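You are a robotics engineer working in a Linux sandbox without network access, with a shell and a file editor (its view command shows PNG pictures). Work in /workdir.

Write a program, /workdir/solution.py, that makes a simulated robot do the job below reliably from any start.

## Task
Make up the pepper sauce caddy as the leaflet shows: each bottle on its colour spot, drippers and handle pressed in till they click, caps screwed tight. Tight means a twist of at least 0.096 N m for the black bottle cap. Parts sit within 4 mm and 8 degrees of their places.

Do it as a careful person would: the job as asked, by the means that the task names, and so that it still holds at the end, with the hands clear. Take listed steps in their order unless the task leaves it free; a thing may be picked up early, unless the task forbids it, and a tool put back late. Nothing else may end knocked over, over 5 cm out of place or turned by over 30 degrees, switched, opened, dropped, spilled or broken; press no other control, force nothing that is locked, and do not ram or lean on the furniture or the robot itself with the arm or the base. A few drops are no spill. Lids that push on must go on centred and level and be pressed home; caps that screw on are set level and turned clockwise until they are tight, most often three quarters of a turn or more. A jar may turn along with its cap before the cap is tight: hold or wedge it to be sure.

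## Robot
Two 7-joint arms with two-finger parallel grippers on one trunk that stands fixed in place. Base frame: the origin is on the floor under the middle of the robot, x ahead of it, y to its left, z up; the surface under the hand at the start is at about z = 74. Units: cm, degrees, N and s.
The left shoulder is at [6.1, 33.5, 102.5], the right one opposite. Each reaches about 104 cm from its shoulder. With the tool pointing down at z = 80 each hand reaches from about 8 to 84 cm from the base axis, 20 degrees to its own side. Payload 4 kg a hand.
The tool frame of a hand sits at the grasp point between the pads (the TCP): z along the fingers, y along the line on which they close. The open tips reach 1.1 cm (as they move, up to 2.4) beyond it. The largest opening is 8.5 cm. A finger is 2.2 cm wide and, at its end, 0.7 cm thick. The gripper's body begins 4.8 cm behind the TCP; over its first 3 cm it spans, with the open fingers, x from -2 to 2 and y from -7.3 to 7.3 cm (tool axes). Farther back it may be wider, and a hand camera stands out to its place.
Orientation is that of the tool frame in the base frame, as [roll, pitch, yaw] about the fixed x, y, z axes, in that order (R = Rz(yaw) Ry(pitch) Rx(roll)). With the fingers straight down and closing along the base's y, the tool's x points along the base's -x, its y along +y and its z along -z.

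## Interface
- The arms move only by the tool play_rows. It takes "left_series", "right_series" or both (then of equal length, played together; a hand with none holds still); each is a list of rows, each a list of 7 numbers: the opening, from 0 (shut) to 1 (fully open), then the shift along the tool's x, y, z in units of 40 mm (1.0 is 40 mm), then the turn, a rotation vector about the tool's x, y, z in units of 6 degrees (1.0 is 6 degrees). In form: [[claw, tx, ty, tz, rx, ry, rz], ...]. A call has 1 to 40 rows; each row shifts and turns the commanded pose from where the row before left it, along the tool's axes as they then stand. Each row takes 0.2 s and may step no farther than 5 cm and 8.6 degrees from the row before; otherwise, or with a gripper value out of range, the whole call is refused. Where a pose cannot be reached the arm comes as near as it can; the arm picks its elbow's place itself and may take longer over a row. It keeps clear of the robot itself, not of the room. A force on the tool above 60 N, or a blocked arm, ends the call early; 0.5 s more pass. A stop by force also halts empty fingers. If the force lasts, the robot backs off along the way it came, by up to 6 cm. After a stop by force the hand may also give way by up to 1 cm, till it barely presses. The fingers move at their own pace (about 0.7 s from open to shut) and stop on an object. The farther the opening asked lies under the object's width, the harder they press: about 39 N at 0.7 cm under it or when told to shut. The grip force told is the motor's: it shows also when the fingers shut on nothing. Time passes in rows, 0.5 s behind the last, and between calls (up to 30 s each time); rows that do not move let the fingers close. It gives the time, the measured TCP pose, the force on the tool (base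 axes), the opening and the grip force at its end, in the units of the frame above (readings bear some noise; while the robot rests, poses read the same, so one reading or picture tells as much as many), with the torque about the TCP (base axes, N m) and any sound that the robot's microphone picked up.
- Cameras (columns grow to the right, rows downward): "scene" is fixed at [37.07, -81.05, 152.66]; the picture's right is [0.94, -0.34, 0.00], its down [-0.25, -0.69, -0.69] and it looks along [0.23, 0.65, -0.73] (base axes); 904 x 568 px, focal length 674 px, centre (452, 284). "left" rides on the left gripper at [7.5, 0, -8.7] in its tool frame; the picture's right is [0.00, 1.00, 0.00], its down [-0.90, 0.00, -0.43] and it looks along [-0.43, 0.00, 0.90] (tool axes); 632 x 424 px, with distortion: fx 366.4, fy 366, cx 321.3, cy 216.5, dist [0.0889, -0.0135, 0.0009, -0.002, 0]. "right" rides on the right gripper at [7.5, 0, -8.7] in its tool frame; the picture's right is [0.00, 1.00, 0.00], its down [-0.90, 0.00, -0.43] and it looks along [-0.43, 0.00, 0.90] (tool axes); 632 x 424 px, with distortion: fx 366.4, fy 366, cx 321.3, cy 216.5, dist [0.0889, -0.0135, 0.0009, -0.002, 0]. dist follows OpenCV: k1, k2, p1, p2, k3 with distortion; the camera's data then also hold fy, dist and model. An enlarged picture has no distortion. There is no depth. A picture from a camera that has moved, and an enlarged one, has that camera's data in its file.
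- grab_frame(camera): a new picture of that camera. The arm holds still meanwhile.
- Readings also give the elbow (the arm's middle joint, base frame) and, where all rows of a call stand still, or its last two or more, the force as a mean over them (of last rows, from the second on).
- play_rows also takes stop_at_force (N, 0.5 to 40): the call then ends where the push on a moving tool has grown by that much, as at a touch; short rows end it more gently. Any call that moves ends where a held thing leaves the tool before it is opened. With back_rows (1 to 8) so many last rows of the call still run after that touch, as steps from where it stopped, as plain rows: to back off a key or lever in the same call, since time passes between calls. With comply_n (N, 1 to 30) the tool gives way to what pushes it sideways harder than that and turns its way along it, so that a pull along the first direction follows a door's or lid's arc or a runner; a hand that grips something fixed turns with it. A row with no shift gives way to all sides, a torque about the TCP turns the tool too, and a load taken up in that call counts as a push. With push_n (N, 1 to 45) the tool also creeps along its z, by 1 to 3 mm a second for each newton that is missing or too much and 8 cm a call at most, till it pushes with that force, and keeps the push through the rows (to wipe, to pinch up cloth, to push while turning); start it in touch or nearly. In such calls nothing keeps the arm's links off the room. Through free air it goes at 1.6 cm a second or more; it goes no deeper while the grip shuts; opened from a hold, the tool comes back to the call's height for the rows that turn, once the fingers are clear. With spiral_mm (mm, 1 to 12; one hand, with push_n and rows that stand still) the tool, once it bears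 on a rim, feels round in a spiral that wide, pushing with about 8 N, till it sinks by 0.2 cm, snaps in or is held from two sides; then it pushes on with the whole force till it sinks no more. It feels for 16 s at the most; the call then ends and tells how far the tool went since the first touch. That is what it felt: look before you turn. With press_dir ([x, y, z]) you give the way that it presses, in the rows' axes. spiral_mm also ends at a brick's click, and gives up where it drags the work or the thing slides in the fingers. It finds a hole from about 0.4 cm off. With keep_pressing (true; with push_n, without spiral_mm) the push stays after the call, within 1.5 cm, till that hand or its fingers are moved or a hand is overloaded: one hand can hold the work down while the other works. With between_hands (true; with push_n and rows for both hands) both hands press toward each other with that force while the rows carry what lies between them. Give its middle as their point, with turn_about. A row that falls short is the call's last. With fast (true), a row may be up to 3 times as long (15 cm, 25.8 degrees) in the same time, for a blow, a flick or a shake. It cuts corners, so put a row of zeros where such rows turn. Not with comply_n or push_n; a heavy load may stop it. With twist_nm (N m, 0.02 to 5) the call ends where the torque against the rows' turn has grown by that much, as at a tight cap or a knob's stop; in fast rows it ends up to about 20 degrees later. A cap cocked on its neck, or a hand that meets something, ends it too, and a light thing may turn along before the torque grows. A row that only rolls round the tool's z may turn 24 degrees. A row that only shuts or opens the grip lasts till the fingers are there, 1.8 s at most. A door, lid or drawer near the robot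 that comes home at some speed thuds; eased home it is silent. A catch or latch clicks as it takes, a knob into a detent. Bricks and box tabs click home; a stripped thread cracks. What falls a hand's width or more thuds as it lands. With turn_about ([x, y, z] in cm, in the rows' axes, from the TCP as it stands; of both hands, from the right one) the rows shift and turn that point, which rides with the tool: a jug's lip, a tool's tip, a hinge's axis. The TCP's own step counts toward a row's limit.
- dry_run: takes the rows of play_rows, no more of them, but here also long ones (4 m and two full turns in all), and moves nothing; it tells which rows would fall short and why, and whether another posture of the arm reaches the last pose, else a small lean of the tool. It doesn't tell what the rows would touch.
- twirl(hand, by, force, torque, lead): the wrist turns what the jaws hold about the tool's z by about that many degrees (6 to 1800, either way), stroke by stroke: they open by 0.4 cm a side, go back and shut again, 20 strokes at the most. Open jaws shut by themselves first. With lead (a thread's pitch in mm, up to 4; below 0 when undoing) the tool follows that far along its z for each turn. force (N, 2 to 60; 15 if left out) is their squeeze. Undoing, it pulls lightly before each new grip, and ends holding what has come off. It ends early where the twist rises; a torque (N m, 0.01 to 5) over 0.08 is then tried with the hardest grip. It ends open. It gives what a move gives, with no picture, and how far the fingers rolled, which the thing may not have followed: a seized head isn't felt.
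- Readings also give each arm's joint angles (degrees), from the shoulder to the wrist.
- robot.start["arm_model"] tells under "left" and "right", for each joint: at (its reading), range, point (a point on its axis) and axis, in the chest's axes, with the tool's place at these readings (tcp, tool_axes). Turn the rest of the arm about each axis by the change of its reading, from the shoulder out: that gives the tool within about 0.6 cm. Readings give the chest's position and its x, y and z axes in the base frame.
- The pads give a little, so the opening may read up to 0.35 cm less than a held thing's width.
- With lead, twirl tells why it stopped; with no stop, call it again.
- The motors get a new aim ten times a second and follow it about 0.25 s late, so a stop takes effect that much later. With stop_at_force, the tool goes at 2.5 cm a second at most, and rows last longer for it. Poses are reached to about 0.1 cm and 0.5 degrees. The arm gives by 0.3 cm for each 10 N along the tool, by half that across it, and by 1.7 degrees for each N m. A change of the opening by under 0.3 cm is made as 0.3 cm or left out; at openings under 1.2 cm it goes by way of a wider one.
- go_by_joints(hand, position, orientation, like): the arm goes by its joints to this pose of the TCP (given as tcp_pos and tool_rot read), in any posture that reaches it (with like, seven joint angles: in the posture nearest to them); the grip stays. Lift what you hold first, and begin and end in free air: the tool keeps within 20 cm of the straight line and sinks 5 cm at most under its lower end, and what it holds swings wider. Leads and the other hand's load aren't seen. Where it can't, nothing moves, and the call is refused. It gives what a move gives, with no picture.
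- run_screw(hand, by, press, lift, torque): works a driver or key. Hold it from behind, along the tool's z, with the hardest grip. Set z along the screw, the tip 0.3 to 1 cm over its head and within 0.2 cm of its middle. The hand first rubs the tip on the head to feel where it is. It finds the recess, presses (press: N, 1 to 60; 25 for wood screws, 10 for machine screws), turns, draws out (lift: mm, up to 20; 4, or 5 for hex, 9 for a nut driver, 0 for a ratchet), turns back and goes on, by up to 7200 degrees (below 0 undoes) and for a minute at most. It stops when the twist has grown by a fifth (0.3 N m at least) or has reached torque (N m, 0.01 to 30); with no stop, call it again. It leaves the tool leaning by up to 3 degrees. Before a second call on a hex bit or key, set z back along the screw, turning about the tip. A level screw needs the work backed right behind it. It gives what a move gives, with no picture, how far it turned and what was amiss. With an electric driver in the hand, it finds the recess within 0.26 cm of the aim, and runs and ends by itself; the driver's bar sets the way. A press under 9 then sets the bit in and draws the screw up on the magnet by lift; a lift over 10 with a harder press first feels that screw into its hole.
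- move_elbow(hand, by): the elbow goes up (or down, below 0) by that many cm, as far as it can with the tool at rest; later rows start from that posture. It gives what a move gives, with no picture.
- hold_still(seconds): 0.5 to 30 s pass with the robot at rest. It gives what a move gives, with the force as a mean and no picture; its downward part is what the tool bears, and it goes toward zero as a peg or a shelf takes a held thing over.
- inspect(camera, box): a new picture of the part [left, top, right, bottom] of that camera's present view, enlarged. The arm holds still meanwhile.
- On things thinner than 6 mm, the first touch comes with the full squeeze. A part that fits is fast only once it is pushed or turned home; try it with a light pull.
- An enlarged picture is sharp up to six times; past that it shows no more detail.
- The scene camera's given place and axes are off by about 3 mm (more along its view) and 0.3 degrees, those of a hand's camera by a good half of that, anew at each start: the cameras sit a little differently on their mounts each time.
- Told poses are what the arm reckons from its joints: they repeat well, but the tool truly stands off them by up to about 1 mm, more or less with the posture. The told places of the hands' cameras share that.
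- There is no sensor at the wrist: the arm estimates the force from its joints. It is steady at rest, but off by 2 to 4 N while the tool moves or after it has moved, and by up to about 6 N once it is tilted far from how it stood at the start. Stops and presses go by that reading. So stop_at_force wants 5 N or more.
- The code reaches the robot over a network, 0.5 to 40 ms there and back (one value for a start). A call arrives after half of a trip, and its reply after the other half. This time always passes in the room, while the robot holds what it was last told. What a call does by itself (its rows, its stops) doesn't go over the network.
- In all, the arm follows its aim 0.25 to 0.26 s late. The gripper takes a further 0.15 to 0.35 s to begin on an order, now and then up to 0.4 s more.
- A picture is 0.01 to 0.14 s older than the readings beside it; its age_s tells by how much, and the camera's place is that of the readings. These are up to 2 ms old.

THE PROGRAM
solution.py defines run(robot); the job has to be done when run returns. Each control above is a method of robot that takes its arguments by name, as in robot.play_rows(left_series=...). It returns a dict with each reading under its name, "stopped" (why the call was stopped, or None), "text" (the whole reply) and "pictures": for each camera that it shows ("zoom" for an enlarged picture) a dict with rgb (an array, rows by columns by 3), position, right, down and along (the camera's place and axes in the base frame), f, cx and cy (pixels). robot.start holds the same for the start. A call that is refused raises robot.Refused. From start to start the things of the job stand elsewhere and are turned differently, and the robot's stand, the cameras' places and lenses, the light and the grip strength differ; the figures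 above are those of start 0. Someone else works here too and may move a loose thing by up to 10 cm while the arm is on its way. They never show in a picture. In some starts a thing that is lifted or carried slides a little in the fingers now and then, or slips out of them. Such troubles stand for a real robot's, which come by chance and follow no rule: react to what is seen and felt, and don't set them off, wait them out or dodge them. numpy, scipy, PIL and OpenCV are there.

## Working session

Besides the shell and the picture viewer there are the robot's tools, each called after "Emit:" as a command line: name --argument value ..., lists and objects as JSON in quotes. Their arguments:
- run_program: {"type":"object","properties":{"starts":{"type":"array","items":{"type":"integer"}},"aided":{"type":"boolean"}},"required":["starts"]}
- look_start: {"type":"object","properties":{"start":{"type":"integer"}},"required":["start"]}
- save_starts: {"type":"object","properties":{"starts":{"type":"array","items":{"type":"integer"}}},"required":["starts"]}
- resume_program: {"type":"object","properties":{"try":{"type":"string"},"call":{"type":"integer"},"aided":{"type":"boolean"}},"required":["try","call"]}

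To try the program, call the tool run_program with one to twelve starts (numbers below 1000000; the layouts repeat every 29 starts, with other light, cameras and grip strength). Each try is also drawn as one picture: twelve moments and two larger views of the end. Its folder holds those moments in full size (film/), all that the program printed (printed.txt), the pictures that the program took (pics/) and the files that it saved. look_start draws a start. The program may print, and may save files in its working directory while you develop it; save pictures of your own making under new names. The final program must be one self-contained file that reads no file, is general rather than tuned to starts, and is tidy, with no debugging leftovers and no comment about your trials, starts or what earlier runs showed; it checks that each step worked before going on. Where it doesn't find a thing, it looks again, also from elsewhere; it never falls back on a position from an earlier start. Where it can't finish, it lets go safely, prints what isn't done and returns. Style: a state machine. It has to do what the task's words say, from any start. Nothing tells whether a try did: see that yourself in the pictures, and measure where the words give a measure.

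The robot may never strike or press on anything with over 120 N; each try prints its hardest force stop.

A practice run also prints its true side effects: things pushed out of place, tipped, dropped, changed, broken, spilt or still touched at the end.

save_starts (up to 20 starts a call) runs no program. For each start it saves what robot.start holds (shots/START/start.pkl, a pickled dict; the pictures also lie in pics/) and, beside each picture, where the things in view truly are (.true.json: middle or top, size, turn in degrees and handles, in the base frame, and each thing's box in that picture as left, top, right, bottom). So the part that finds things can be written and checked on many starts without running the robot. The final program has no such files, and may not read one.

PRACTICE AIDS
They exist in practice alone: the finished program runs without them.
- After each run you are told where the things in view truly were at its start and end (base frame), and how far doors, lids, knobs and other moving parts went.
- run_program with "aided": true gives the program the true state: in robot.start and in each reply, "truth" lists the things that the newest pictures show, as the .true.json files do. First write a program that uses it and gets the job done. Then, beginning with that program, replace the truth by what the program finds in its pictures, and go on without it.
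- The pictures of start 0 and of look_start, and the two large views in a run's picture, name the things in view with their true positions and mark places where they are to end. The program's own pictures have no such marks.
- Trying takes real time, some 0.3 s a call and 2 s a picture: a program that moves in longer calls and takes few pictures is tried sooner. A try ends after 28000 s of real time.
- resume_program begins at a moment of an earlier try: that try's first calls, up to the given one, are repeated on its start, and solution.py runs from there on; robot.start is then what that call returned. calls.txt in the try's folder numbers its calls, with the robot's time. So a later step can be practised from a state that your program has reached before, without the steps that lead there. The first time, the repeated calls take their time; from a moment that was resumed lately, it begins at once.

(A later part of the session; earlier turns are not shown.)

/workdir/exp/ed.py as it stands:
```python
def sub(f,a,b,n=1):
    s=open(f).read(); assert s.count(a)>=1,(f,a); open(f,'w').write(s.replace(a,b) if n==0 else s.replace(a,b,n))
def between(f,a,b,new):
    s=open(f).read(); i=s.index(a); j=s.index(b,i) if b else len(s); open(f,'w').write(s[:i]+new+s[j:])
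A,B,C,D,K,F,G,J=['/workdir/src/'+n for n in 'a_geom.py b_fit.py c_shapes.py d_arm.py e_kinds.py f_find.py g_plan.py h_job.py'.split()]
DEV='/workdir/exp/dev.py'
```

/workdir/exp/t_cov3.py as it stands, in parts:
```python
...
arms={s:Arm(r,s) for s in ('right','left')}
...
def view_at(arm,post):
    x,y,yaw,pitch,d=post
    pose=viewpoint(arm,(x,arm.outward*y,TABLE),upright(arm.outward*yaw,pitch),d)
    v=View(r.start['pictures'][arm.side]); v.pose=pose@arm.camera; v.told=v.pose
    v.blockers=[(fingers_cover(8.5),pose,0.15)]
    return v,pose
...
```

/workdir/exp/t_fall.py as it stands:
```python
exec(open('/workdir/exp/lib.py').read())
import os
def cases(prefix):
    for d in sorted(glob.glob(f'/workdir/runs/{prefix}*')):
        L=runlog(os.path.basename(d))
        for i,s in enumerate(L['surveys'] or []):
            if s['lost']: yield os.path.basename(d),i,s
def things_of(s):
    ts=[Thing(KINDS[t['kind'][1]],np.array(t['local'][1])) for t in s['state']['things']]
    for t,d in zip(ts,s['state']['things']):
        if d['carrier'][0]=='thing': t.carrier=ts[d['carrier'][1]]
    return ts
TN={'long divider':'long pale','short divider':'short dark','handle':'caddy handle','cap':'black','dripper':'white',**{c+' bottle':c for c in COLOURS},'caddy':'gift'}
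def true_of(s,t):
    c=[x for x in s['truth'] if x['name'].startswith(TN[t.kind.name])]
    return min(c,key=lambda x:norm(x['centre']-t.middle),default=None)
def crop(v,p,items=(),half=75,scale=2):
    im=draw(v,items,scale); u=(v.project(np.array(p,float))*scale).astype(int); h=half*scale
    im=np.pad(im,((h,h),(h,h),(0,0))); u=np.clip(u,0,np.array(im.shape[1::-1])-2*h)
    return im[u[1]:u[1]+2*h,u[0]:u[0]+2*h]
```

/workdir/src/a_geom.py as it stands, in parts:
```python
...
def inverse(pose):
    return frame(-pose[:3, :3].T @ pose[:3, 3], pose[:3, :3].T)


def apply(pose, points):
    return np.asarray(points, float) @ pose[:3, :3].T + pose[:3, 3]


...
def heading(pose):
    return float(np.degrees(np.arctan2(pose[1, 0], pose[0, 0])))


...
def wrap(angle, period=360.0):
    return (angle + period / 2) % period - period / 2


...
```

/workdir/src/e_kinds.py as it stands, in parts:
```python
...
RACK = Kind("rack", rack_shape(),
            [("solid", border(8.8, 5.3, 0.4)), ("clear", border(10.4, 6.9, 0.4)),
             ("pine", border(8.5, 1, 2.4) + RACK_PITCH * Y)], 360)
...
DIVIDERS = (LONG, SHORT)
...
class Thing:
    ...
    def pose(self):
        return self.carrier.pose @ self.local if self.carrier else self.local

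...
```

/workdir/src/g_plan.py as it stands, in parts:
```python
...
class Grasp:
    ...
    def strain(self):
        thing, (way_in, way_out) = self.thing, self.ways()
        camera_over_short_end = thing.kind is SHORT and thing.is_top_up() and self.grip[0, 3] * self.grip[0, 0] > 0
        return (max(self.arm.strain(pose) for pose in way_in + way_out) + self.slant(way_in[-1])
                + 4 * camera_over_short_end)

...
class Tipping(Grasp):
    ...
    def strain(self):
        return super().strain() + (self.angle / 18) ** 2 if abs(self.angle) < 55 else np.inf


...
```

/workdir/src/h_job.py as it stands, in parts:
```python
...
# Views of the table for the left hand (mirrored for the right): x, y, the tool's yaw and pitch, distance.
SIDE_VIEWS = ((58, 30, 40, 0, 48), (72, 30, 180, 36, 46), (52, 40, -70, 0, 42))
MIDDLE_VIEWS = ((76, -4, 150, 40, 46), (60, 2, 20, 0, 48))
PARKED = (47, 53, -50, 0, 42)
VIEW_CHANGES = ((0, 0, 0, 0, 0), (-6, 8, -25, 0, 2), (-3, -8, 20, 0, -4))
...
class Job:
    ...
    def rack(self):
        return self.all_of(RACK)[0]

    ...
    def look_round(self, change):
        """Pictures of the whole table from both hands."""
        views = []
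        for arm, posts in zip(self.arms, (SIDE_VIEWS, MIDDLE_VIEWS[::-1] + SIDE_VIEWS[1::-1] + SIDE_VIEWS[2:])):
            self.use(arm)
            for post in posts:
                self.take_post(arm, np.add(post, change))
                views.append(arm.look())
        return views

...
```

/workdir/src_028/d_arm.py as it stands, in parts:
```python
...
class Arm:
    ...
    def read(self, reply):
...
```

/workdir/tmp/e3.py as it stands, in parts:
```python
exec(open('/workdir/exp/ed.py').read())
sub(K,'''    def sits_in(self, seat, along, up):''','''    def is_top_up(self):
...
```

```bash
cd /workdir; python3 - <<'EOF'
exec(open('exp/ed.py').read())
sub(J,"""SIDE_VIEWS = ((58, 30, 40, 0, 48), (72, 30, 180, 36, 46), (52, 40, -70, 0, 42))
MIDDLE_VIEWS = ((76, -4, 150, 40, 46), (60, 2, 20, 0, 48))""","""SIDE_VIEWS = ((58, 30, 40, 0, 48), (72, 30, 180, 36, 46), (38, 12, -120, -10, 48), (52, 40, -70, 0, 42))
MIDDLE_VIEWS = ((60, 2, 20, 0, 48), (76, -4, 150, 40, 46))""")
sub(J,"MIDDLE_VIEWS[::-1] + SIDE_VIEWS[1::-1] + SIDE_VIEWS[2:]","SIDE_VIEWS[:1] + MIDDLE_VIEWS + SIDE_VIEWS[1:]")
EOF
cat > exp/t_cov5.py <<'EOF'
__name__='x'
exec(open('/workdir/exp/t_cov3.py').read())
for ch in VIEW_CHANGES:
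    print([ (round(float(a.strain(view_at(a,np.add(p,ch))[1])),1), view_at(a,np.add(p,ch))[1][:3,3].round(0).tolist()) for a in arms.values() for p in SIDE_VIEWS[2:3]])
EOF
python3 exp/t_cov5.py; cat exp/dev.py | head -90; cat exp/drop3.py exp/d_div.py
```

```text
[(0.0, [47.0, -28.0, 106.0]), (0.0, [47.0, 28.0, 106.0])]
[(0.0, [48.0, -31.0, 107.0]), (0.0, [48.0, 31.0, 108.0])]
[(1.4, [38.0, -20.0, 102.0]), (1.5, [38.0, 20.0, 103.0])]


# ---------------- development logging only ----------------
import pickle, traceback, time
np.set_printoptions(precision=2, suppress=True, linewidth=200)
_L = dict(calls=0, clock=0, truth=[], fits=[], job=None, seen=set(), states=[])
_F = []
def log(*a):
    if not _F: _F.append(open("log.txt", "w"))
    print(f"[{_L['calls']} {_L['clock']:.0f}s]", *a, file=_F[0], flush=True)
_STD = ("clock", "left_", "right_", "chest", "left joints", "right joints")
_read = Arm.read
def _rd(self, reply):
    _read(self, reply); self.force = np.array(reply[self.side + "_ft_force"])
Arm.read = _rd
_call = Arm.call
def call(self, control, **k):
    _L["calls"] += 1
    r = _call(self, control, **k)
    _L["clock"] = r.get("clock", _L["clock"])
    _L["g"] = r.get(self.side + "_grasp_force", _L.get("g"))
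    if "truth" in r: _L["truth"] = r["truth"]
    if _L["state"] == "tighten": _L.setdefault("tz", []).append(self.twist)
    if control == "dry_run":
        if "short" in r["text"]: log("    dry_run", r["text"][:300])
    elif control not in ("inspect", "grab_frame"):
        extra = [l for l in r["text"].split("\n") if not l.startswith(_STD)]
        opts = {a: b for a, b in k.items() if "series" not in a and a not in ("hand", "press_dir", "position", "orientation", "like")}
        extra = [l for l in extra if not l.startswith("stopped in")]
        if extra or r["stopped"] or control != "play_rows" or ("push_n" in opts and _L["state"] != "tighten"):
            off = self.pose[:3, 3] - self.aim[:3, 3]
            log("    ", control, opts, "off", off, "F", self.force, "T", np.array(r[self.side + "_ft_torque"]), "w", self.width, "|", r["stopped"], "|", " / ".join(extra)[:400])
    return r
Arm.call = call
_NAMES = {id(k.shape): k.name for k in [CADDY, RACK, STRIP, LEAFLET, LONG, SHORT, HANDLE, DRIPPER, CAP, *BOTTLES.values()]}
_View_init = View.__init__
def _vi(self, picture, mount=np.eye(4)):
    _View_init(self, picture, mount); self.picture, self.mount = picture, mount
View.__init__ = _vi
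def _pack(v):
    p = dict(v.picture); p["rgb"] = cv2.imencode(".png", p["rgb"])[1].tobytes()
    return dict(picture=p, mount=v.mount, blockers=[(_NAMES.get(id(s), "fingers"), T, g) for s, T, g in v.blockers])
_look = Arm.look
def look(self, points=None):
    v = _look(self, points); v.arm = (self.pose, self.width); _L["view"] = v; return v
Arm.look = look
def _true_of(pose):
    best = None
    for t in _L["truth"]:
        d = np.array([t["centre"][0], t["centre"][1], t["foot_top_z"][0]]) - pose[:3, 3]
        if best is None or norm(d) < norm(best[0]): best = (d, t)
    return "" if best is None else f"true {best[1]['name'][:9]} d{best[0]} yaw{wrap(best[1]['yaw'] - heading(pose), 90):.0f} tilt{best[1]['tilt']}"
def _true_mid(thing):
    t = min(_L["truth"], key=lambda t: norm(t["centre"] - thing.middle), default=None)
    return "" if t is None else f"true {t['name'][:9]} d{t['centre'] - thing.middle} tilt{t['tilt']}"
def _six(d): return np.concatenate([d[:3, 3], rotation_vector(d)])
def _keep(tag, thing, before, after, support):
    v = _L["view"]
    _L["fits"].append(dict(tag=tag, call=_L["calls"], state=_L["state"], kind=thing.kind.name, before=before, after=after, support=support, view=_pack(v), arm=v.arm, truth=_L["truth"]))
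_sight = Job.sight
def sight(self, thing, *a, **k):
    before = thing.pose; r = _sight(self, thing, *a, **k)
    log(f"   #{len(_L['fits'])} see {thing.kind.name} sup {r[0]:.2f}", _six(inverse(before) @ r[1]), _true_of(r[1]))
    _keep("see", thing, before, r[1], r[0]); return r
Job.sight = sight
_sl = Job.sight_load
def sight_load(self, *a, **k):
    part = self.arm.held; before = part.local; r = _sl(self, *a, **k); T = self.arm.pose
    d = np.concatenate([r[1][:3, 3] - before[:3, 3], rotation_vector(r[1] @ inverse(before))])
    log(f"   #{len(_L['fits'])} load {part.kind.name} sup {r[0]:.2f}", d, _true_of(T @ r[1]))
    _keep("load", part, T @ before, T @ r[1], r[0]); return r
Job.sight_load = sight_load
ONLY = None; SIDE_LOOK = False
class _Stop(Exception): pass
_locate = Lookout.locate
def locate(self, part, likely):
    rates = []; r0 = self.rate
    def rate(*a):
        r = r0(*a); rates.append(r); return r
    self.rate = rate; p = _locate(self, part, likely)
    log("    locate", " ".join(f"{s:.2f}" for s, _ in rates)); return p
Lookout.locate = locate
_Survey_init = Survey.__init__
def _si(self, views):
    _L.setdefault("surveys", []).append(dict(views=[(_pack(v), getattr(v, "arm", (None, 8.5))) for v in views], truth=_L["truth"], state=_snapshot(_L["job"]),
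        lost=[_L["job"].things.index(t) for t in _L["job"].lost], call=_L["calls"]))
    _Survey_init(self, views)
Survey.__init__ = _si
def _wrap_state(name):
    f = getattr(Job, name)

# ---- development only: forced drops at a row counted from the start of the lift
def DROP(job, step): return None
_go = Arm.go
def go(self, path, **o):
    job = _L["job"]
    if not self.held or job.step.is_detour or _L["state"] not in ("take", "carry"): return _go(self, path, **o)
    step = job.step
    if not hasattr(step, "drop_at"): step.drop_at = DROP(job, step)
    k = step.drop_at
    if k is None: return _go(self, path, **o)
    if k > len(path):
        step.drop_at -= len(path); return _go(self, path, **o)
    step.drop_at = None
    self.follow(path[:k])
    part = self.held; self.opening = self.width + 0.7; self.held = None
    self.follow(path[k:k + 1] + [(path[k:k + 1] or [self.aim])[0]])
    part.put(self.pose @ part.local, None)
    log("FORCED DROP", _L["state"], k, "of", len(path), "at", part.pose[:3, 3])
    raise Trouble(f"the {part.kind.name} was dropped")
Arm.go = go
_init = Job.__init__
def _ji(self, robot):
    global _RNG
    _RNG = np.random.default_rng(int(robot.start["pictures"]["scene"]["rgb"][::7, ::7].sum() % 9973)); _init(self, robot)
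Job.__init__ = _ji
ONLY = lambda s: s.kind in (CADDY, LONG, SHORT)
def DROP(job, step):
    if step.kind is LONG: return int(_RNG.integers(2, 9)) if _RNG.random() < 0.5 else None
    if step.kind is SHORT: return int(_RNG.integers(5, 14))
```

```bash
cd /workdir; for s in 45 47 51; do echo "== $s"; grep -n -i -E "drag|Trouble|reloc|DROP" runs/030_start$s/log.txt | head -24 | cut -c1-210; done
```

```text
== 45
21:[78 140s] FORCED DROP carry 1 of 28 at [65.23 39.87 83.84]
22:[78 140s] TROUBLE the short divider was dropped 
42:[174 459s] TROUBLE the short divider is not where it was 
== 47
13:[55 98s] FORCED DROP carry 2 of 25 at [62.1  35.04 86.26]
14:[55 98s] TROUBLE the long divider was dropped 
29:[99 191s] FORCED DROP carry 1 of 32 at [66.93 34.52 83.83]
30:[99 191s] TROUBLE the short divider was dropped 
56:[226 599s] TROUBLE the rack is not where it was 
61:[240 618s] TROUBLE the way is out of the left arm's reach 
64:[270 695s] TROUBLE the short divider is not where it was 
69:[290 769s] TROUBLE the fingers closed to 3.6 cm on the short divider 
74:[310 817s] TROUBLE the fingers closed to 3.7 cm on the short divider 
77:[324 837s] TROUBLE no clear grip on the short divider 
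== 51
1:[26 41s] TROUBLE no brown bottle in sight 
2:[56 108s] TROUBLE no brown bottle in sight 
8:[95 195s] FORCED DROP carry 2 of 20 at [62.36 27.54 86.14]
9:[95 195s] TROUBLE the long divider was dropped 
43:[250 695s] TROUBLE the rack is not where it was 
82:[420 1246s] TROUBLE no clear grip on the long divider 
```

```bash
cd /workdir; cat > exp/t_dr.py <<'EOF'
exec(open('/workdir/exp/t_fall.py').read())
for run,i,s in cases('030'):
    ts=things_of(s); rack=[t for t in ts if t.kind is RACK][0]
    tr=[x for x in s['truth'] if 'divider' in x['name'] or 'handle' in x['name']]
    lost=[ts[k] for k in s['lost']]
    d=lost[-1]
    if d.kind not in DIVIDERS: continue
    x=true_of(s,d)
    if x is None: continue
    loc=apply(inverse(rack.pose),np.array(x['centre']))
    print(run,i,s['call'],[t.kind.name[:5] for t in lost],'rack',rack.pose[:2,3],round(heading(rack.pose)),'true in rack',loc,'yaw',round(wrap(x['yaw']-heading(rack.pose),180)),'tilt',x['tilt'],np.array(x['foot_top_z'])-74,'| before',apply(inverse(rack.pose),d.middle))
EOF
python3 exp/t_dr.py | cut -c1-220; sed -n 20,44p runs/030_start45/log.txt | cut -c1-200
```

```text
030_start24 1 69 ['long '] rack [72.65 18.58] -82 true in rack [ 0.15 -4.52  2.6 ] yaw 0 tilt 0 [0.4 4.8] | before [-0.21 -4.47  3.76]
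030_start24 2 111 ['short'] rack [72.65 18.58] -82 true in rack [-0.03 -0.76  3.1 ] yaw 0 tilt 22 [1.  5.3] | before [-0.07 -0.66  4.86]
030_start261 1 87 ['short'] rack [77.79 18.25] -86 true in rack [-0.46 -0.06  2.6 ] yaw 0 tilt 0 [0.4 4.8] | before [ 0.06 -0.67  6.41]
030_start44 1 67 ['long '] rack [78.03 21.54] -115 true in rack [-0.18 -4.3   2.6 ] yaw 0 tilt 0 [0.4 4.8] | before [-0.03 -4.43  5.59]
030_start44 2 113 ['short'] rack [78.03 21.54] -115 true in rack [0.09 0.12 2.6 ] yaw 0 tilt 0 [0.4 4.8] | before [-0.28 -0.59  5.29]
030_start45 1 92 ['short'] rack [65.01 39.85] -94 true in rack [1.55 1.49 2.5 ] yaw -14 tilt 79 [1.4 3.5] | before [-0.04 -0.6  11.88]
030_start45 2 112 ['rack', 'short'] rack [65.01 39.85] -94 true in rack [ 1.5  -6.73  2.  ] yaw 0 tilt 90 [1.6 2.4] | before [ 1.95 -5.43  2.51]
030_start45 3 112 ['rack', 'short'] rack [59.09 40.09] -92 true in rack [ 1.32 -0.85  2.  ] yaw -2 tilt 90 [1.6 2.4] | before [1.81 0.43 2.51]
030_start45 4 132 ['rack', 'short'] rack [59.09 40.09] -92 true in rack [ 6.61 -0.37  1.9 ] yaw 1 tilt 57 [0.4 3.5] | before [ 8.24 -0.68  2.06]
030_start45 5 132 ['rack', 'short'] rack [59.88 39.08] -90 true in rack [ 5.59 -1.35  1.9 ] yaw -1 tilt 57 [0.4 3.5] | before [ 7.21 -1.71  2.06]
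030_start45 6 171 ['rack', 'short'] rack [59.88 39.08] -90 true in rack [ 8.38 -0.14  1.7 ] yaw -6 tilt 91 [0.  3.5] | before [15.58 -1.24  1.94]
030_start45 7 171 ['rack', 'short'] rack [59.95 38.84] -90 true in rack [ 8.14 -0.27  1.7 ] yaw -6 tilt 91 [0.  3.5] | before [15.33 -1.41  1.94]
030_start45 8 189 ['short'] rack [59.95 38.84] -90 true in rack [16.74 -0.58  0.4 ] yaw 0 tilt 90 [0.  0.8] | before [ 8.07 -0.28  1.82]
030_start46 2 99 ['long '] rack [68.82 41.29] -101 true in rack [-0.13 -6.57  1.5 ] yaw 0 tilt 120 [0.  2.9] | before [ 0.18 -4.46 13.44]
030_start46 3 118 ['rack', 'yello', 'long '] rack [68.82 41.29] -101 true in rack [ -7.54 -11.4    0.4 ] yaw 0 tilt 90 [0.  0.8] | before [ -8.46 -12.1    1.46]
030_start46 4 118 ['rack', 'yello', 'long '] rack [68.84 41.28] -101 true in rack [ -7.57 -11.41   0.4 ] yaw 0 tilt 90 [0.  0.8] | before [ -8.5  -12.1    1.46]
030_start46 5 118 ['rack', 'yello', 'long '] rack [68.84 41.28] -101 true in rack [ -7.57 -11.41   0.4 ] yaw 0 tilt 90 [0.  0.8] | before [ -8.5  -12.1    1.46]
030_start46 6 207 ['short'] rack [68.84 41.28] -101 true in rack [0.38 0.03 2.6 ] yaw 0 tilt 0 [0.4 4.8] | before [-0.03 -0.63  5.99]
030_start47 1 69 ['long '] rack [66.65 34.56] -96 true in rack [ 0.22 -4.46  2.6 ] yaw 0 tilt 0 [0.4 4.8] | before [-0.   -4.58 14.46]
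030_start47 2 113 ['short'] rack [66.65 34.56] -96 true in rack [ 3.14 -0.63  2.  ] yaw 4 tilt 90 [1.6 2.4] | before [ 0.   -0.54 11.87]
030_start47 3 132 ['rack', 'short'] rack [66.65 34.56] -96 true in rack [ 4.44 -9.25  1.9 ] yaw -15 tilt 123 [0.4 3.5] | before [  4.03 -10.61   2.09]
030_start47 4 132 ['rack', 'short'] rack [59.35 33.66] -111 true in rack [ 3.23 -1.27  1.9 ] yaw 0 tilt 123 [0.4 3.5] | before [ 3.2  -2.7   2.09]
030_start47 5 151 ['rack', 'short'] rack [59.35 33.66] -111 true in rack [ 3.19 -8.9   1.9 ] yaw -2 tilt 123 [0.4 3.5] | before [  2.95 -11.35   1.96]
030_start47 6 151 ['rack', 'short'] rack [52.3 36.4] -113 true in rack [ 3.24 -1.24  1.9 ] yaw 0 tilt 123 [0.4 3.5] | before [ 3.07 -3.69  1.96]
030_start47 7 188 ['rack', 'short'] rack [52.3 36.4] -113 true in rack [  3.51 -11.11   1.9 ] yaw -13 tilt 123 [0.4 3.5] | before [  3.24 -11.35   2.01]
030_start47 8 188 ['rack', 'short'] rack [43.62 39.28] -126 true in rack [ 3.15 -1.32  1.9 ] yaw 0 tilt 123 [0.4 3.5] | before [ 2.93 -1.62  2.01]
030_start47 9 207 ['rack', 'short'] rack [43.62 39.28] -126 true in rack [ 1.92 -9.36  1.9 ] yaw -1 tilt 123 [0.4 3.5] | before [  1.58 -11.25   1.91]
030_start47 10 207 ['rack', 'short'] rack [37.77 44.97] -127 true in rack [ 3.15 -1.21  1.9 ] yaw 0 tilt 123 [0.4 3.5] | before [ 2.86 -3.1   1.91]
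030_start47 11 226 ['rack', 'short'] rack [37.77 44.97] -127 true in rack [ 1.92 -9.32  1.9 ] yaw 1 tilt 123 [0.4 3.5] | before [  1.81 -11.24   1.99]
030_start47 12 239 ['short'] rack [37.77 44.97] -127 true in rack [ 1.92 -9.32  1.9 ] yaw 1 tilt 123 [0.4 3.5] | before [  1.81 -11.24   1.99]
030_start47 13 270 ['short'] rack [37.77 44.97] -127 true in rack [ 1.92 -9.32  1.9 ] yaw 1 tilt 123 [0.4 3.5] | before [ 1.99 -9.25  1.97]
030_start47 14 283 ['short'] rack [37.77 44.97] -127 true in rack [ 1.92 -9.32  1.9 ] yaw 1 tilt 123 [0.4 3.5] | before [ 1.99 -9.25  1.97]
030_start47 15 304 ['short'] rack [37.77 44.97] -127 true in rack [ 2.71 -6.57  1.9 ] yaw 10 tilt 123 [0.4 3.5] | before [ 2.24 -9.41  1.83]
030_start47 16 324 ['short'] rack [37.77 44.97] -127 true in rack [ 3.3  -2.72  1.9 ] yaw 9 tilt 123 [0.4 3.5] | before [ 3.16 -6.39  1.71]
030_start48 1 63 ['long '] rack [67.28 14.2 ] -122 true in rack [ 0.03 -4.42  2.6 ] yaw 0 tilt 0 [0.4 4.8] | before [ 0.01 -4.4   3.84]
030_start48 2 128 ['short'] rack [67.28 14.2 ] -122 true in rack [ 0.61 -1.94  2.  ] yaw 0 tilt 90 [1.6 2.4] | before [-0.   -0.66  6.51]
030_start48 3 148 ['rack', 'short'] rack [67.28 14.2 ] -122 true in rack [ 1.17 -6.07  2.2 ] yaw 1 tilt 157 [0.  4.4] | before [  2.18 -11.82   1.86]
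030_start48 4 148 ['rack', 'short'] rack [67.  14.3] -121 true in rack [ 1.05 -5.79  2.2 ] yaw 0 tilt 157 [0.  4.4] | before [  2.01 -11.55   1.86]
030_start48 5 167 ['rack', 'short'] rack [67.  14.3] -121 true in rack [ 1.03 -6.15  1.7 ] yaw 0 tilt 128 [0.  3.3] | before [ -0.71 -12.54   2.21]
030_start48 6 167 ['rack', 'short'] rack [67.05 14.29] -121 true in rack [ 1.08 -6.2   1.7 ] yaw 0 tilt 128 [0.  3.3] | before [ -0.63 -12.6    2.21]
030_start48 7 205 ['rack', 'short'] rack [67.05 14.29] -121 true in rack [ -0.01 -12.85   0.4 ] yaw 0 tilt 90 [0.  0.8] | before [ -0.6  -12.96   1.68]
030_start48 8 205 ['rack', 'short'] rack [67.04 14.33] -121 true in rack [ -0.03 -12.81   0.4 ] yaw 0 tilt 90 [0.  0.8] | before [ -0.62 -12.92   1.68]
030_start49 1 104 ['short'] rack [70.06 20.77] -90 true in rack [-1.03  0.25  2.6 ] yaw 0 tilt 10 [0.4 4.9] | before [ 0.09 -0.53  6.36]
030_start49 2 117 ['short'] rack [70.06 20.77] -90 true in rack [-1.03  0.25  2.6 ] yaw 0 tilt 10 [0.4 4.9] | before [ 0.09 -0.53  6.36]
030_start50 1 89 ['short'] rack [66.95 26.92] -90 true in rack [-0.38 -0.05  2.6 ] yaw 0 tilt 0 [0.4 4.8] | before [-0.07 -0.69  5.38]
030_start51 3 109 ['long '] rack [66.8  27.46] -92 true in rack [-0.07 -2.5   2.  ] yaw 0 tilt 90 [1.6 2.4] | before [ 0.05 -4.44 14.34]
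030_start51 4 128 ['rack', 'red b', 'long '] rack [66.8  27.46] -92 true in rack [ 4.85 -6.26  2.  ] yaw 4 tilt 90 [1.6 2.4] | before [ 7.22 -9.56  1.93]
030_start51 5 128 ['rack', 'red b', 'long '] rack [63.02 24.06] -88 true in rack [ 1.17 -2.66  2.  ] yaw 0 tilt 90 [1.6 2.4] | before [ 3.33 -6.11  1.93]
030_start51 6 128 ['rack', 'red b', 'long '] rack [63.02 24.06] -88 true in rack [ 1.17 -2.66  2.  ] yaw 0 tilt 90 [1.6 2.4] | before [ 3.33 -6.11  1.93]
030_start51 7 148 ['rack', 'long '] rack [63.02 24.06] -88 true in rack [ 2.37 -2.69  2.  ] yaw 0 tilt 90 [1.6 2.4] | before [  8.04 -10.02   1.99]
030_start51 8 148 ['rack', 'long '] rack [62.92 23.94] -88 true in rack [ 2.25 -2.61  2.  ] yaw 0 tilt 90 [1.6 2.4] | before [ 7.88 -9.96  1.99]
030_start51 9 189 ['rack', 'green', 'long '] rack [62.92 23.94] -88 true in rack [ 2.45 -2.62  2.  ] yaw 0 tilt 90 [1.6 2.4] | before [  5.69 -12.16   2.04]
030_start51 10 189 ['rack', 'green', 'long '] rack [62.84 23.95] -88 true in rack [ 2.47 -2.52  2.  ] yaw 0 tilt 90 [1.6 2.4] | before [  5.74 -12.06   2.04]
030_start51 11 189 ['rack', 'green', 'long '] rack [62.84 23.95] -88 true in rack [ 2.47 -2.52  2.  ] yaw 0 tilt 90 [1.6 2.4] | before [  5.74 -12.06   2.04]
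030_start51 12 209 ['rack', 'long '] rack [62.84 23.95] -88 true in rack [ 2.66 -2.63  2.  ] yaw 0 tilt 90 [1.6 2.4] | before [  5.88 -12.07   1.99]
030_start51 13 209 ['rack', 'long '] rack [62.83 23.87] -88 true in rack [ 2.58 -2.63  2.  ] yaw 0 tilt 90 [1.6 2.4] | before [  5.77 -12.08   1.99]
030_start51 14 229 ['rack', 'green', 'long '] rack [62.83 23.87] -88 true in rack [ 2.78 -2.63  2.  ] yaw 0 tilt 90 [1.6 2.4] | before [  6.09 -12.16   2.  ]
030_start51 15 229 ['rack', 'green', 'long '] rack [62.83 23.87] -88 true in rack [ 2.77 -2.63  2.  ] yaw 0 tilt 90 [1.6 2.4] | before [  6.07 -12.16   2.  ]
030_start51 16 229 ['rack', 'green', 'long '] rack [62.83 23.87] -88 true in rack [ 2.77 -2.63  2.  ] yaw 0 tilt 90 [1.6 2.4] | before [  6.07 -12.16   2.  ]
030_start51 17 250 ['rack', 'green', 'long '] rack [62.83 23.87] -88 true in rack [ 2.97 -2.64  2.  ] yaw 0 tilt 90 [1.6 2.4] | before [  6.26 -12.12   1.95]
030_start51 18 279 ['long '] rack [62.83 23.87] -88 true in rack [ 2.97 -2.64  2.  ] yaw 0 tilt 90 [1.6 2.4] | before [  6.26 -12.12   1.95]
030_start51 19 300 ['rack', 'green', 'long '] rack [62.83 23.87] -88 true in rack [ 3.27 -2.65  2.  ] yaw 0 tilt 90 [1.6 2.4] | before [  6.5  -12.14   2.04]
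030_start51 20 300 ['rack', 'green', 'long '] rack [62.73 23.82] -88 true in rack [ 3.23 -2.56  2.  ] yaw 0 tilt 90 [1.6 2.4] | before [  6.45 -12.05   2.04]
030_start51 21 300 ['rack', 'green', 'long '] rack [62.73 23.82] -88 true in rack [ 3.23 -2.56  2.  ] yaw 0 tilt 90 [1.6 2.4] | before [  6.45 -12.05   2.04]
030_start51 22 320 ['rack', 'green', 'long '] rack [62.73 23.82] -88 true in rack [ 3.52 -2.67  2.  ] yaw 0 tilt 90 [1.6 2.4] | before [  6.7  -12.1    1.97]
030_start51 23 320 ['rack', 'green', 'long '] rack [62.75 23.77] -88 true in rack [ 3.47 -2.67  2.  ] yaw 0 tilt 90 [1.6 2.4] | before [  6.67 -12.1    1.97]
030_start51 24 320 ['rack', 'green', 'long '] rack [62.75 23.77] -88 true in rack [ 3.47 -2.67  2.  ] yaw 0 tilt 90 [1.6 2.4] | before [  6.67 -12.1    1.97]
030_start51 25 341 ['rack', 'green', 'long '] rack [62.75 23.77] -88 true in rack [ 3.57 -2.68  2.  ] yaw 0 tilt 90 [1.6 2.4] | before [  6.95 -12.12   1.99]
030_start51 26 341 ['rack', 'green', 'long '] rack [62.7  23.76] -88 true in rack [ 3.56 -2.64  2.  ] yaw 0 tilt 90 [1.6 2.4] | before [  6.91 -12.1    1.99]
030_start51 27 341 ['rack', 'green', 'long '] rack [62.7  23.76] -88 true in rack [ 3.56 -2.64  2.  ] yaw 0 tilt 90 [1.6 2.4] | before [  6.91 -12.1    1.99]
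030_start51 28 380 ['rack', 'green', 'long '] rack [62.7  23.76] -88 true in rack [ 3.66 -2.75  2.  ] yaw 0 tilt 90 [1.6 2.4] | before [  7.05 -12.1    1.96]
030_start51 29 380 ['rack', 'green', 'long '] rack [62.6  23.67] -88 true in rack [ 3.6  -2.61  2.  ] yaw 0 tilt 90 [1.6 2.4] | before [  7.07 -11.94   1.96]
030_start51 30 380 ['rack', 'green', 'long '] rack [62.6  23.67] -88 true in rack [ 3.6  -2.61  2.  ] yaw 0 tilt 90 [1.6 2.4] | before [  7.07 -11.94   1.96]
030_start51 31 400 ['rack', 'green', 'long '] rack [62.6  23.67] -88 true in rack [ 3.79 -2.72  2.  ] yaw 0 tilt 90 [1.6 2.4] | before [  7.21 -12.09   2.05]
030_start51 32 400 ['rack', 'green', 'long '] rack [62.54 23.62] -88 true in rack [ 3.75 -2.65  2.  ] yaw 0 tilt 90 [1.6 2.4] | before [  7.17 -12.02   2.05]
030_start51 33 400 ['rack', 'green', 'long '] rack [62.54 23.62] -88 true in rack [ 3.75 -2.65  2.  ] yaw 0 tilt 90 [1.6 2.4] | before [  7.17 -12.02   2.05]
030_start51 34 420 ['rack', 'green', 'long '] rack [62.54 23.62] -88 true in rack [ 3.85 -2.65  2.  ] yaw 0 tilt 90 [1.6 2.4] | before [  7.34 -12.08   1.96]
030_start51 35 420 ['rack', 'green', 'long '] rack [62.48 23.6 ] -88 true in rack [ 3.82 -2.6   2.  ] yaw 0 tilt 90 [1.6 2.4] | before [  7.3  -12.04   1.96]
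030_start51 36 420 ['rack', 'green', 'long '] rack [62.48 23.6 ] -88 true in rack [ 3.82 -2.6   2.  ] yaw 0 tilt 90 [1.6 2.4] | before [  7.3  -12.04   1.96]
030_start52 1 71 ['long '] rack [65.35 17.81] -93 true in rack [-0.13 -4.57  2.6 ] yaw 0 tilt 0 [0.4 4.8] | before [ 0.04 -4.53  4.36]
030_start52 2 123 ['short'] rack [65.35 17.81] -93 true in rack [-0.1   0.14  2.6 ] yaw 0 tilt 0 [0.4 4.8] | before [-0.16 -0.57  3.99]
030_start53 1 92 ['short'] rack [72.49 18.52] -82 true in rack [ 0.13 -0.71  3.2 ] yaw 0 tilt 23 [1.  5.3] | before [-0.01 -0.59  3.77]
[75 138s] take w 0.79 g 39.1 F [-0.3  0.7 -0.7]
[78 140s] FORCED DROP carry 1 of 28 at [65.23 39.87 83.84]
[78 140s] TROUBLE the short divider was dropped 
[92 165s]     locate 0.00 0.00 0.08 0.08 0.06 0.06 0.08 0.07 0.08 0.06 0.05 0.03 0.07 0.08 0.02 0.06 0.06 0.00 0.08 0.06 0.08 0.08
[92 165s] search found short divider at [66.46 38.27 76.51] up [-0.05 -0.99  0.14] true short dar d[-0.06 -0.07 -0.01] tilt79
[92 165s] plan == short divider: left lean 82 at [64.4  38.97]
[97 204s]      play_rows {'stop_at_force': 6} off [ 0.04 -0.05  1.58] F [-0.8  1.3  0.3] T [-0.18 -0.27 -0.16] w 0.0 | stopped in row 15 (left hand): the force on the tool changed by as much as was as
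[98 209s]      play_rows {'push_n': 8.0, 'keep_pressing': True} off [ 0.22  0.13 -0.73] F [1.2 0.2 8.9] T [ 0.01  0.04 -0.21] w 0.0 | None | 
[112 235s]     locate 0.00 0.05 0.05 0.03 0.04 0.05 0.03 0.03 0.05 0.04 0.05 0.01 0.01 0.02 0.03 0.03 0.03 0.05 0.04 0.05 0.05
[112 235s] search found rack at [59.09 40.09 75.2 ] up [0. 0. 1.] true short dar d[-0.89 -1.29  0.8 ] tilt90; found short divider at [58.14 38.88 76.06] up [-0.   -1.    0.03] true short dar d[ 0.06 -
[112 235s] plan == short divider: left lean 88 at [55.94 39.01]
[116 274s]      play_rows {'stop_at_force': 6} off [-0.11 -0.08  2.35] F [-0.1  1.1  1.4] T [-0.11 -0.02 -0.14] w 0.0 | stopped in row 11 (left hand): the force on the tool changed by as much as was a
[117 280s]      play_rows {'push_n': 8.0, 'keep_pressing': True} off [-0.07 -0.2  -0.49] F [-1.   2.3  6.5] T [-0.25 -0.07 -0.27] w 0.0 | None | 
[132 310s]     locate 0.01 0.08 0.08 0.05 0.06 0.07 0.02 0.04 0.04 0.08 0.06 0.03 0.08 0.03 0.05 0.03 0.03 0.08 0.07 0.08 0.08
[132 310s] search found rack at [59.88 39.08 75.2 ] up [0. 0. 1.] true short dar d[-1.38 -5.58  0.7 ] tilt57; found short divider at [58.57 33.51 75.94] up [-0.01 -0.86  0.51] true short dar d[-0.07 -
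[132 310s] plan == short divider: left lean 60 at [56.67 33.55]
[136 348s]      play_rows {'stop_at_force': 6} off [-0.03 -0.09  1.39] F [ 1.1 -0.3  1.6] T [-0.08  0.1  -0.14] w 0.0 | stopped in row 16 (left hand): the force on the tool changed by as much as was a
[137 356s]      play_rows {'push_n': 8.0, 'keep_pressing': True} off [ 0.14  0.26 -1.99] F [-1.1  7.1  9.4] T [-0.27 -0.21 -0.48] w 0.0 | None | 
[171 424s]     locate 0.00 0.08 0.10 0.07 0.08 0.06 0.07 0.08 0.10 0.10 0.06 0.08 0.01 0.01 0.07 0.10 0.01 0.10 0.08 0.10 0.10
[171 424s] search found rack at [59.95 38.84 75.2 ] up [0. 0. 1.] true divider r d[ 0.05 -0.04  0.  ] tilt0; found short divider at [59.68 30.78 75.82] up [-0.25 -0.97 -0.03] true short dar d[ 0.02 -0
[171 424s] plan == set down: left lean 15 at [57.49 30.98] -> [36.  -6.8 74.4] up [ 0. -1.  0.] lean 0
[174 459s]    #9 see short divider sup 0.34 [-0.95  0.25 -0.03 -0.24 -1.81 -0.41] true short dar d[ 1.95 -5.86 -1.89] yaw2 tilt90
[174 459s] TROUBLE the short divider is not where it was 
[189 488s]     locate 0.00 0.32 0.33 0.31 0.25 0.16 0.17 0.32 0.17 0.17 0.32 0.10 0.16 0.07 0.16 0.10 0.17 0.32 0.19 0.33 0.32
[189 488s] search found short divider at [59.44 22.18 74.47] up [-0.   -1.   -0.02] true short dar d[-0.04 -0.08 -0.07] tilt90
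```

```bash
cd /workdir; sed -n 90,200p exp/dev.py; cat exp/t_tip.py | head -50; cat sm.py
```

```text
    f = getattr(Job, name)
    def g(self, *a):
        _L["state"] = name; c0 = _L["calls"]
        if name == "plan": _L["states"].append((c0, _snapshot(self)))
        if name == "recover": log("TROUBLE", *a, "" if isinstance(a[0], Trouble) else "\n" + "".join(traceback.format_exception(a[0])))
        if name == "tighten":
            b = self.step.base.pose; g = lambda n: min([t for t in _L["truth"] if n in t["name"]] or [dict(yaw=0, centre=[0, 0, 0])], key=lambda t: norm(t["centre"][:2] - b[:2, 3]))
            log(f"before caddy {g('gift')['yaw']} bottle-caddy {wrap(g('sauce')['yaw'] - g('gift')['yaw'], 90)} cap-bottle {wrap(g('cap')['yaw'] - g('sauce')['yaw'])}")
        r = f(self, *a)
        note = ""
        if name == "survey" and ONLY: self.steps = [s for s in self.steps if ONLY(s)]
        if name == "search": note = "; ".join(f"found {t.kind.name} at {t.middle} up {t.pose[2, :3]} " + _true_mid(t) for t in self.lost)
        if name == "tighten":
            b = self.step.base.pose; g = lambda n: min([t for t in _L["truth"] if n in t["name"]] or [dict(yaw=0, centre=[0, 0, 0])], key=lambda t: norm(t["centre"][:2] - b[:2, 3]))
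            note = f"caddy {g('gift')['yaw']} bottle-caddy {wrap(g('sauce')['yaw'] - g('gift')['yaw'], 90)} cap-bottle {wrap(g('cap')['yaw'] - g('sauce')['yaw'])} z {g('cap')['centre'][2]} tz {_L.pop('tz', [])}"
        if name == "plan" and self.steps and self.grasp:
            note = f"== {self.step.name}: {self.grasp.arm.side} lean {lean(self.step.part.pose @ self.grasp.grip):.0f} at {self.step.part.pose[:2, 3]}" + ("" if self.step.base else f" -> {self.seat[:3, 3]} up {self.seat[2, :3]} lean {lean(self.seat @ self.grasp.grip):.0f}")
        if name in ("enter", "lower", "press", "set_down") and self.steps and self.arm.held:
            note = f"left {_six(inverse(self.seat_pose()) @ self.step.part.pose)} misses {self.step.misses}"
        if name == "take": note = f"w {self.arm.width} g {_L.get('g')} F {self.arm.force}"
        if note or name in ("survey", "finish"): log(name, note)
        return r
    g.__name__ = name
    setattr(Job, name, g)
for _n in [n for n in "survey plan approach take carry aim enter lower set_down miss press push_home screw run_down tighten back_off release check finish recover search lift_clear give_up drag resume".split() if hasattr(Job, n)]: _wrap_state(_n)
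_KINDS = {k.name: k for k in [CADDY, RACK, STRIP, LEAFLET, LONG, SHORT, HANDLE, DRIPPER, CAP, *BOTTLES.values()]}
class _P(pickle.Pickler):
    def persistent_id(self, o):
        if isinstance(o, Kind): return ("kind", o.name)
        if isinstance(o, Arm): return ("arm", o.side)
        if isinstance(o, type) and o.__name__ in ("Thing", "Step", "Grasp"): return ("class", o.__name__)
def _snapshot(job):
    idx = {id(t): i for i, t in enumerate(job.things)}
    conv = lambda v: ("thing", idx[id(v)]) if isinstance(v, Thing) else ("kind", v.name) if isinstance(v, Kind) else ("plain", None) if isinstance(v, Rest) else ("arm", v.side) if isinstance(v, Arm) else ("array", v.tolist()) if isinstance(v, np.ndarray) else ("plain", v)
    return dict(things=[{a: conv(b) for a, b in vars(t).items()} for t in job.things], steps=[{a: conv(b) for a, b in vars(s).items()} for s in job.steps],
                arm=job.arm.side, arms={a.side: (a.camera.tolist(), a.mount.tolist()) for a in job.arms})
_L["state"] = ""
def run(robot):
    job = _L["job"] = Job(robot); t0 = time.time()
    try:
        job.run()
    except Exception:
        log(traceback.format_exc()); print(traceback.format_exc()[-600:])
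    finally:
        log("END real", round(time.time() - t0), "left", len(job.steps))
        pickle.dump(dict(surveys=_L.get("surveys"), fits=_L["fits"], states=_L["states"]), open("log.pkl", "wb"))
exec(open('/workdir/exp/lib.py').read())
import time
class R: 
    class Refused(Exception): pass
r=R(); r.start=start(0); Arm.calibrate=lambda a:None
J=Job(r)
for rp in (shift(72.6,18.5,74)@turn(z=-82),shift(62,25,74)@turn(z=-120),shift(79,24,74)@turn(z=-60)):
  rack=Thing(RACK,rp); h=Thing(HANDLE,IN_RACK[HANDLE],rack); cad=Thing(CADDY,shift(42,0,74))
  for name,loc in dict(b=shift(0,2.8,.7)@turn(x=50),b2=shift(0,2.2,.6)@turn(x=30),e=shift(0,1.6,.5)@turn(x=-25),f=shift(0,2,.4),c1=shift(0,-1.5,.7)@turn(x=50),c2=shift(0,-3,.7)@turn(x=-50),free=shift(0,-12,0)).items():
    t=Thing(SHORT,rp@loc); J.things=[rack,h,cad,t]; J.steps=[Step('s',SHORT,cad,shift(z=.8)@turn(z=90),4.4,2)]; J.grasp=None
    t0=time.time(); ok=J.choose(grasps_of([t],J.arms)); g=J.grasp
    print(name,ok and (g.arm.side,g.slope,round(g.angle),round(g.strain(),1),round(g.crowding(J.things),1)),round(time.time()-t0,1))
    if ok:
        a=g.arm; a.aim=a.pose=g.ways()[1][-1]; a.held=t; a.width=.8; a.opening=0; t.put(a.pose@inverse(g.grip),a); J.arm=a
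        try: print('   route',len(route(a,J.tool_over_seat(7),J.obstacles())))
        except Trouble as e: print(e)
        a.held=None
"compact per-step summary of runs: sm.py prefix"
import sys,glob,re
for d in sorted(glob.glob(f'runs/{sys.argv[1]}*'),key=lambda s:(s[:8],int(s.split('start')[1].split('_')[0]))):
    out=[]; t=open(d+'/log.txt').read()
    for blk in re.split(r'\n(?=\[\d+ \d+s\] plan ==)',t)[1:]:
        m=re.match(r'.*plan == (\w+)(?: of the)? ?(\w*).*?: (\w)\w+ lean (\d+)',blk)
        sup=[float(x) for x in re.findall(r'sup (\d\.\d+)',blk)]
        ent=len(re.findall(r'\] enter left',blk)); rolled=re.findall(r'rolled: ([\d]+)',blk); pushes=len(re.findall('push_n',blk))
        s=f"{m[1][:3]}{m[3]}{m[4] if m[4]!='0' else ''}"+(f" x{ent}" if ent>1 else '')+(f" s{min(sup):.2f}".replace('0.','.') if sup and min(sup)<.55 else '')+(f" r{'+'.join(rolled)}" if rolled else '')+(f" p{pushes}" if pushes>1 else '')
        for tr in re.findall(r'TROUBLE (.*)',blk): s+=f" [{tr[:48]}]"
        out.append(s)
    print(d[5:],'|'.join(out),re.findall(r'END.*',t))
```

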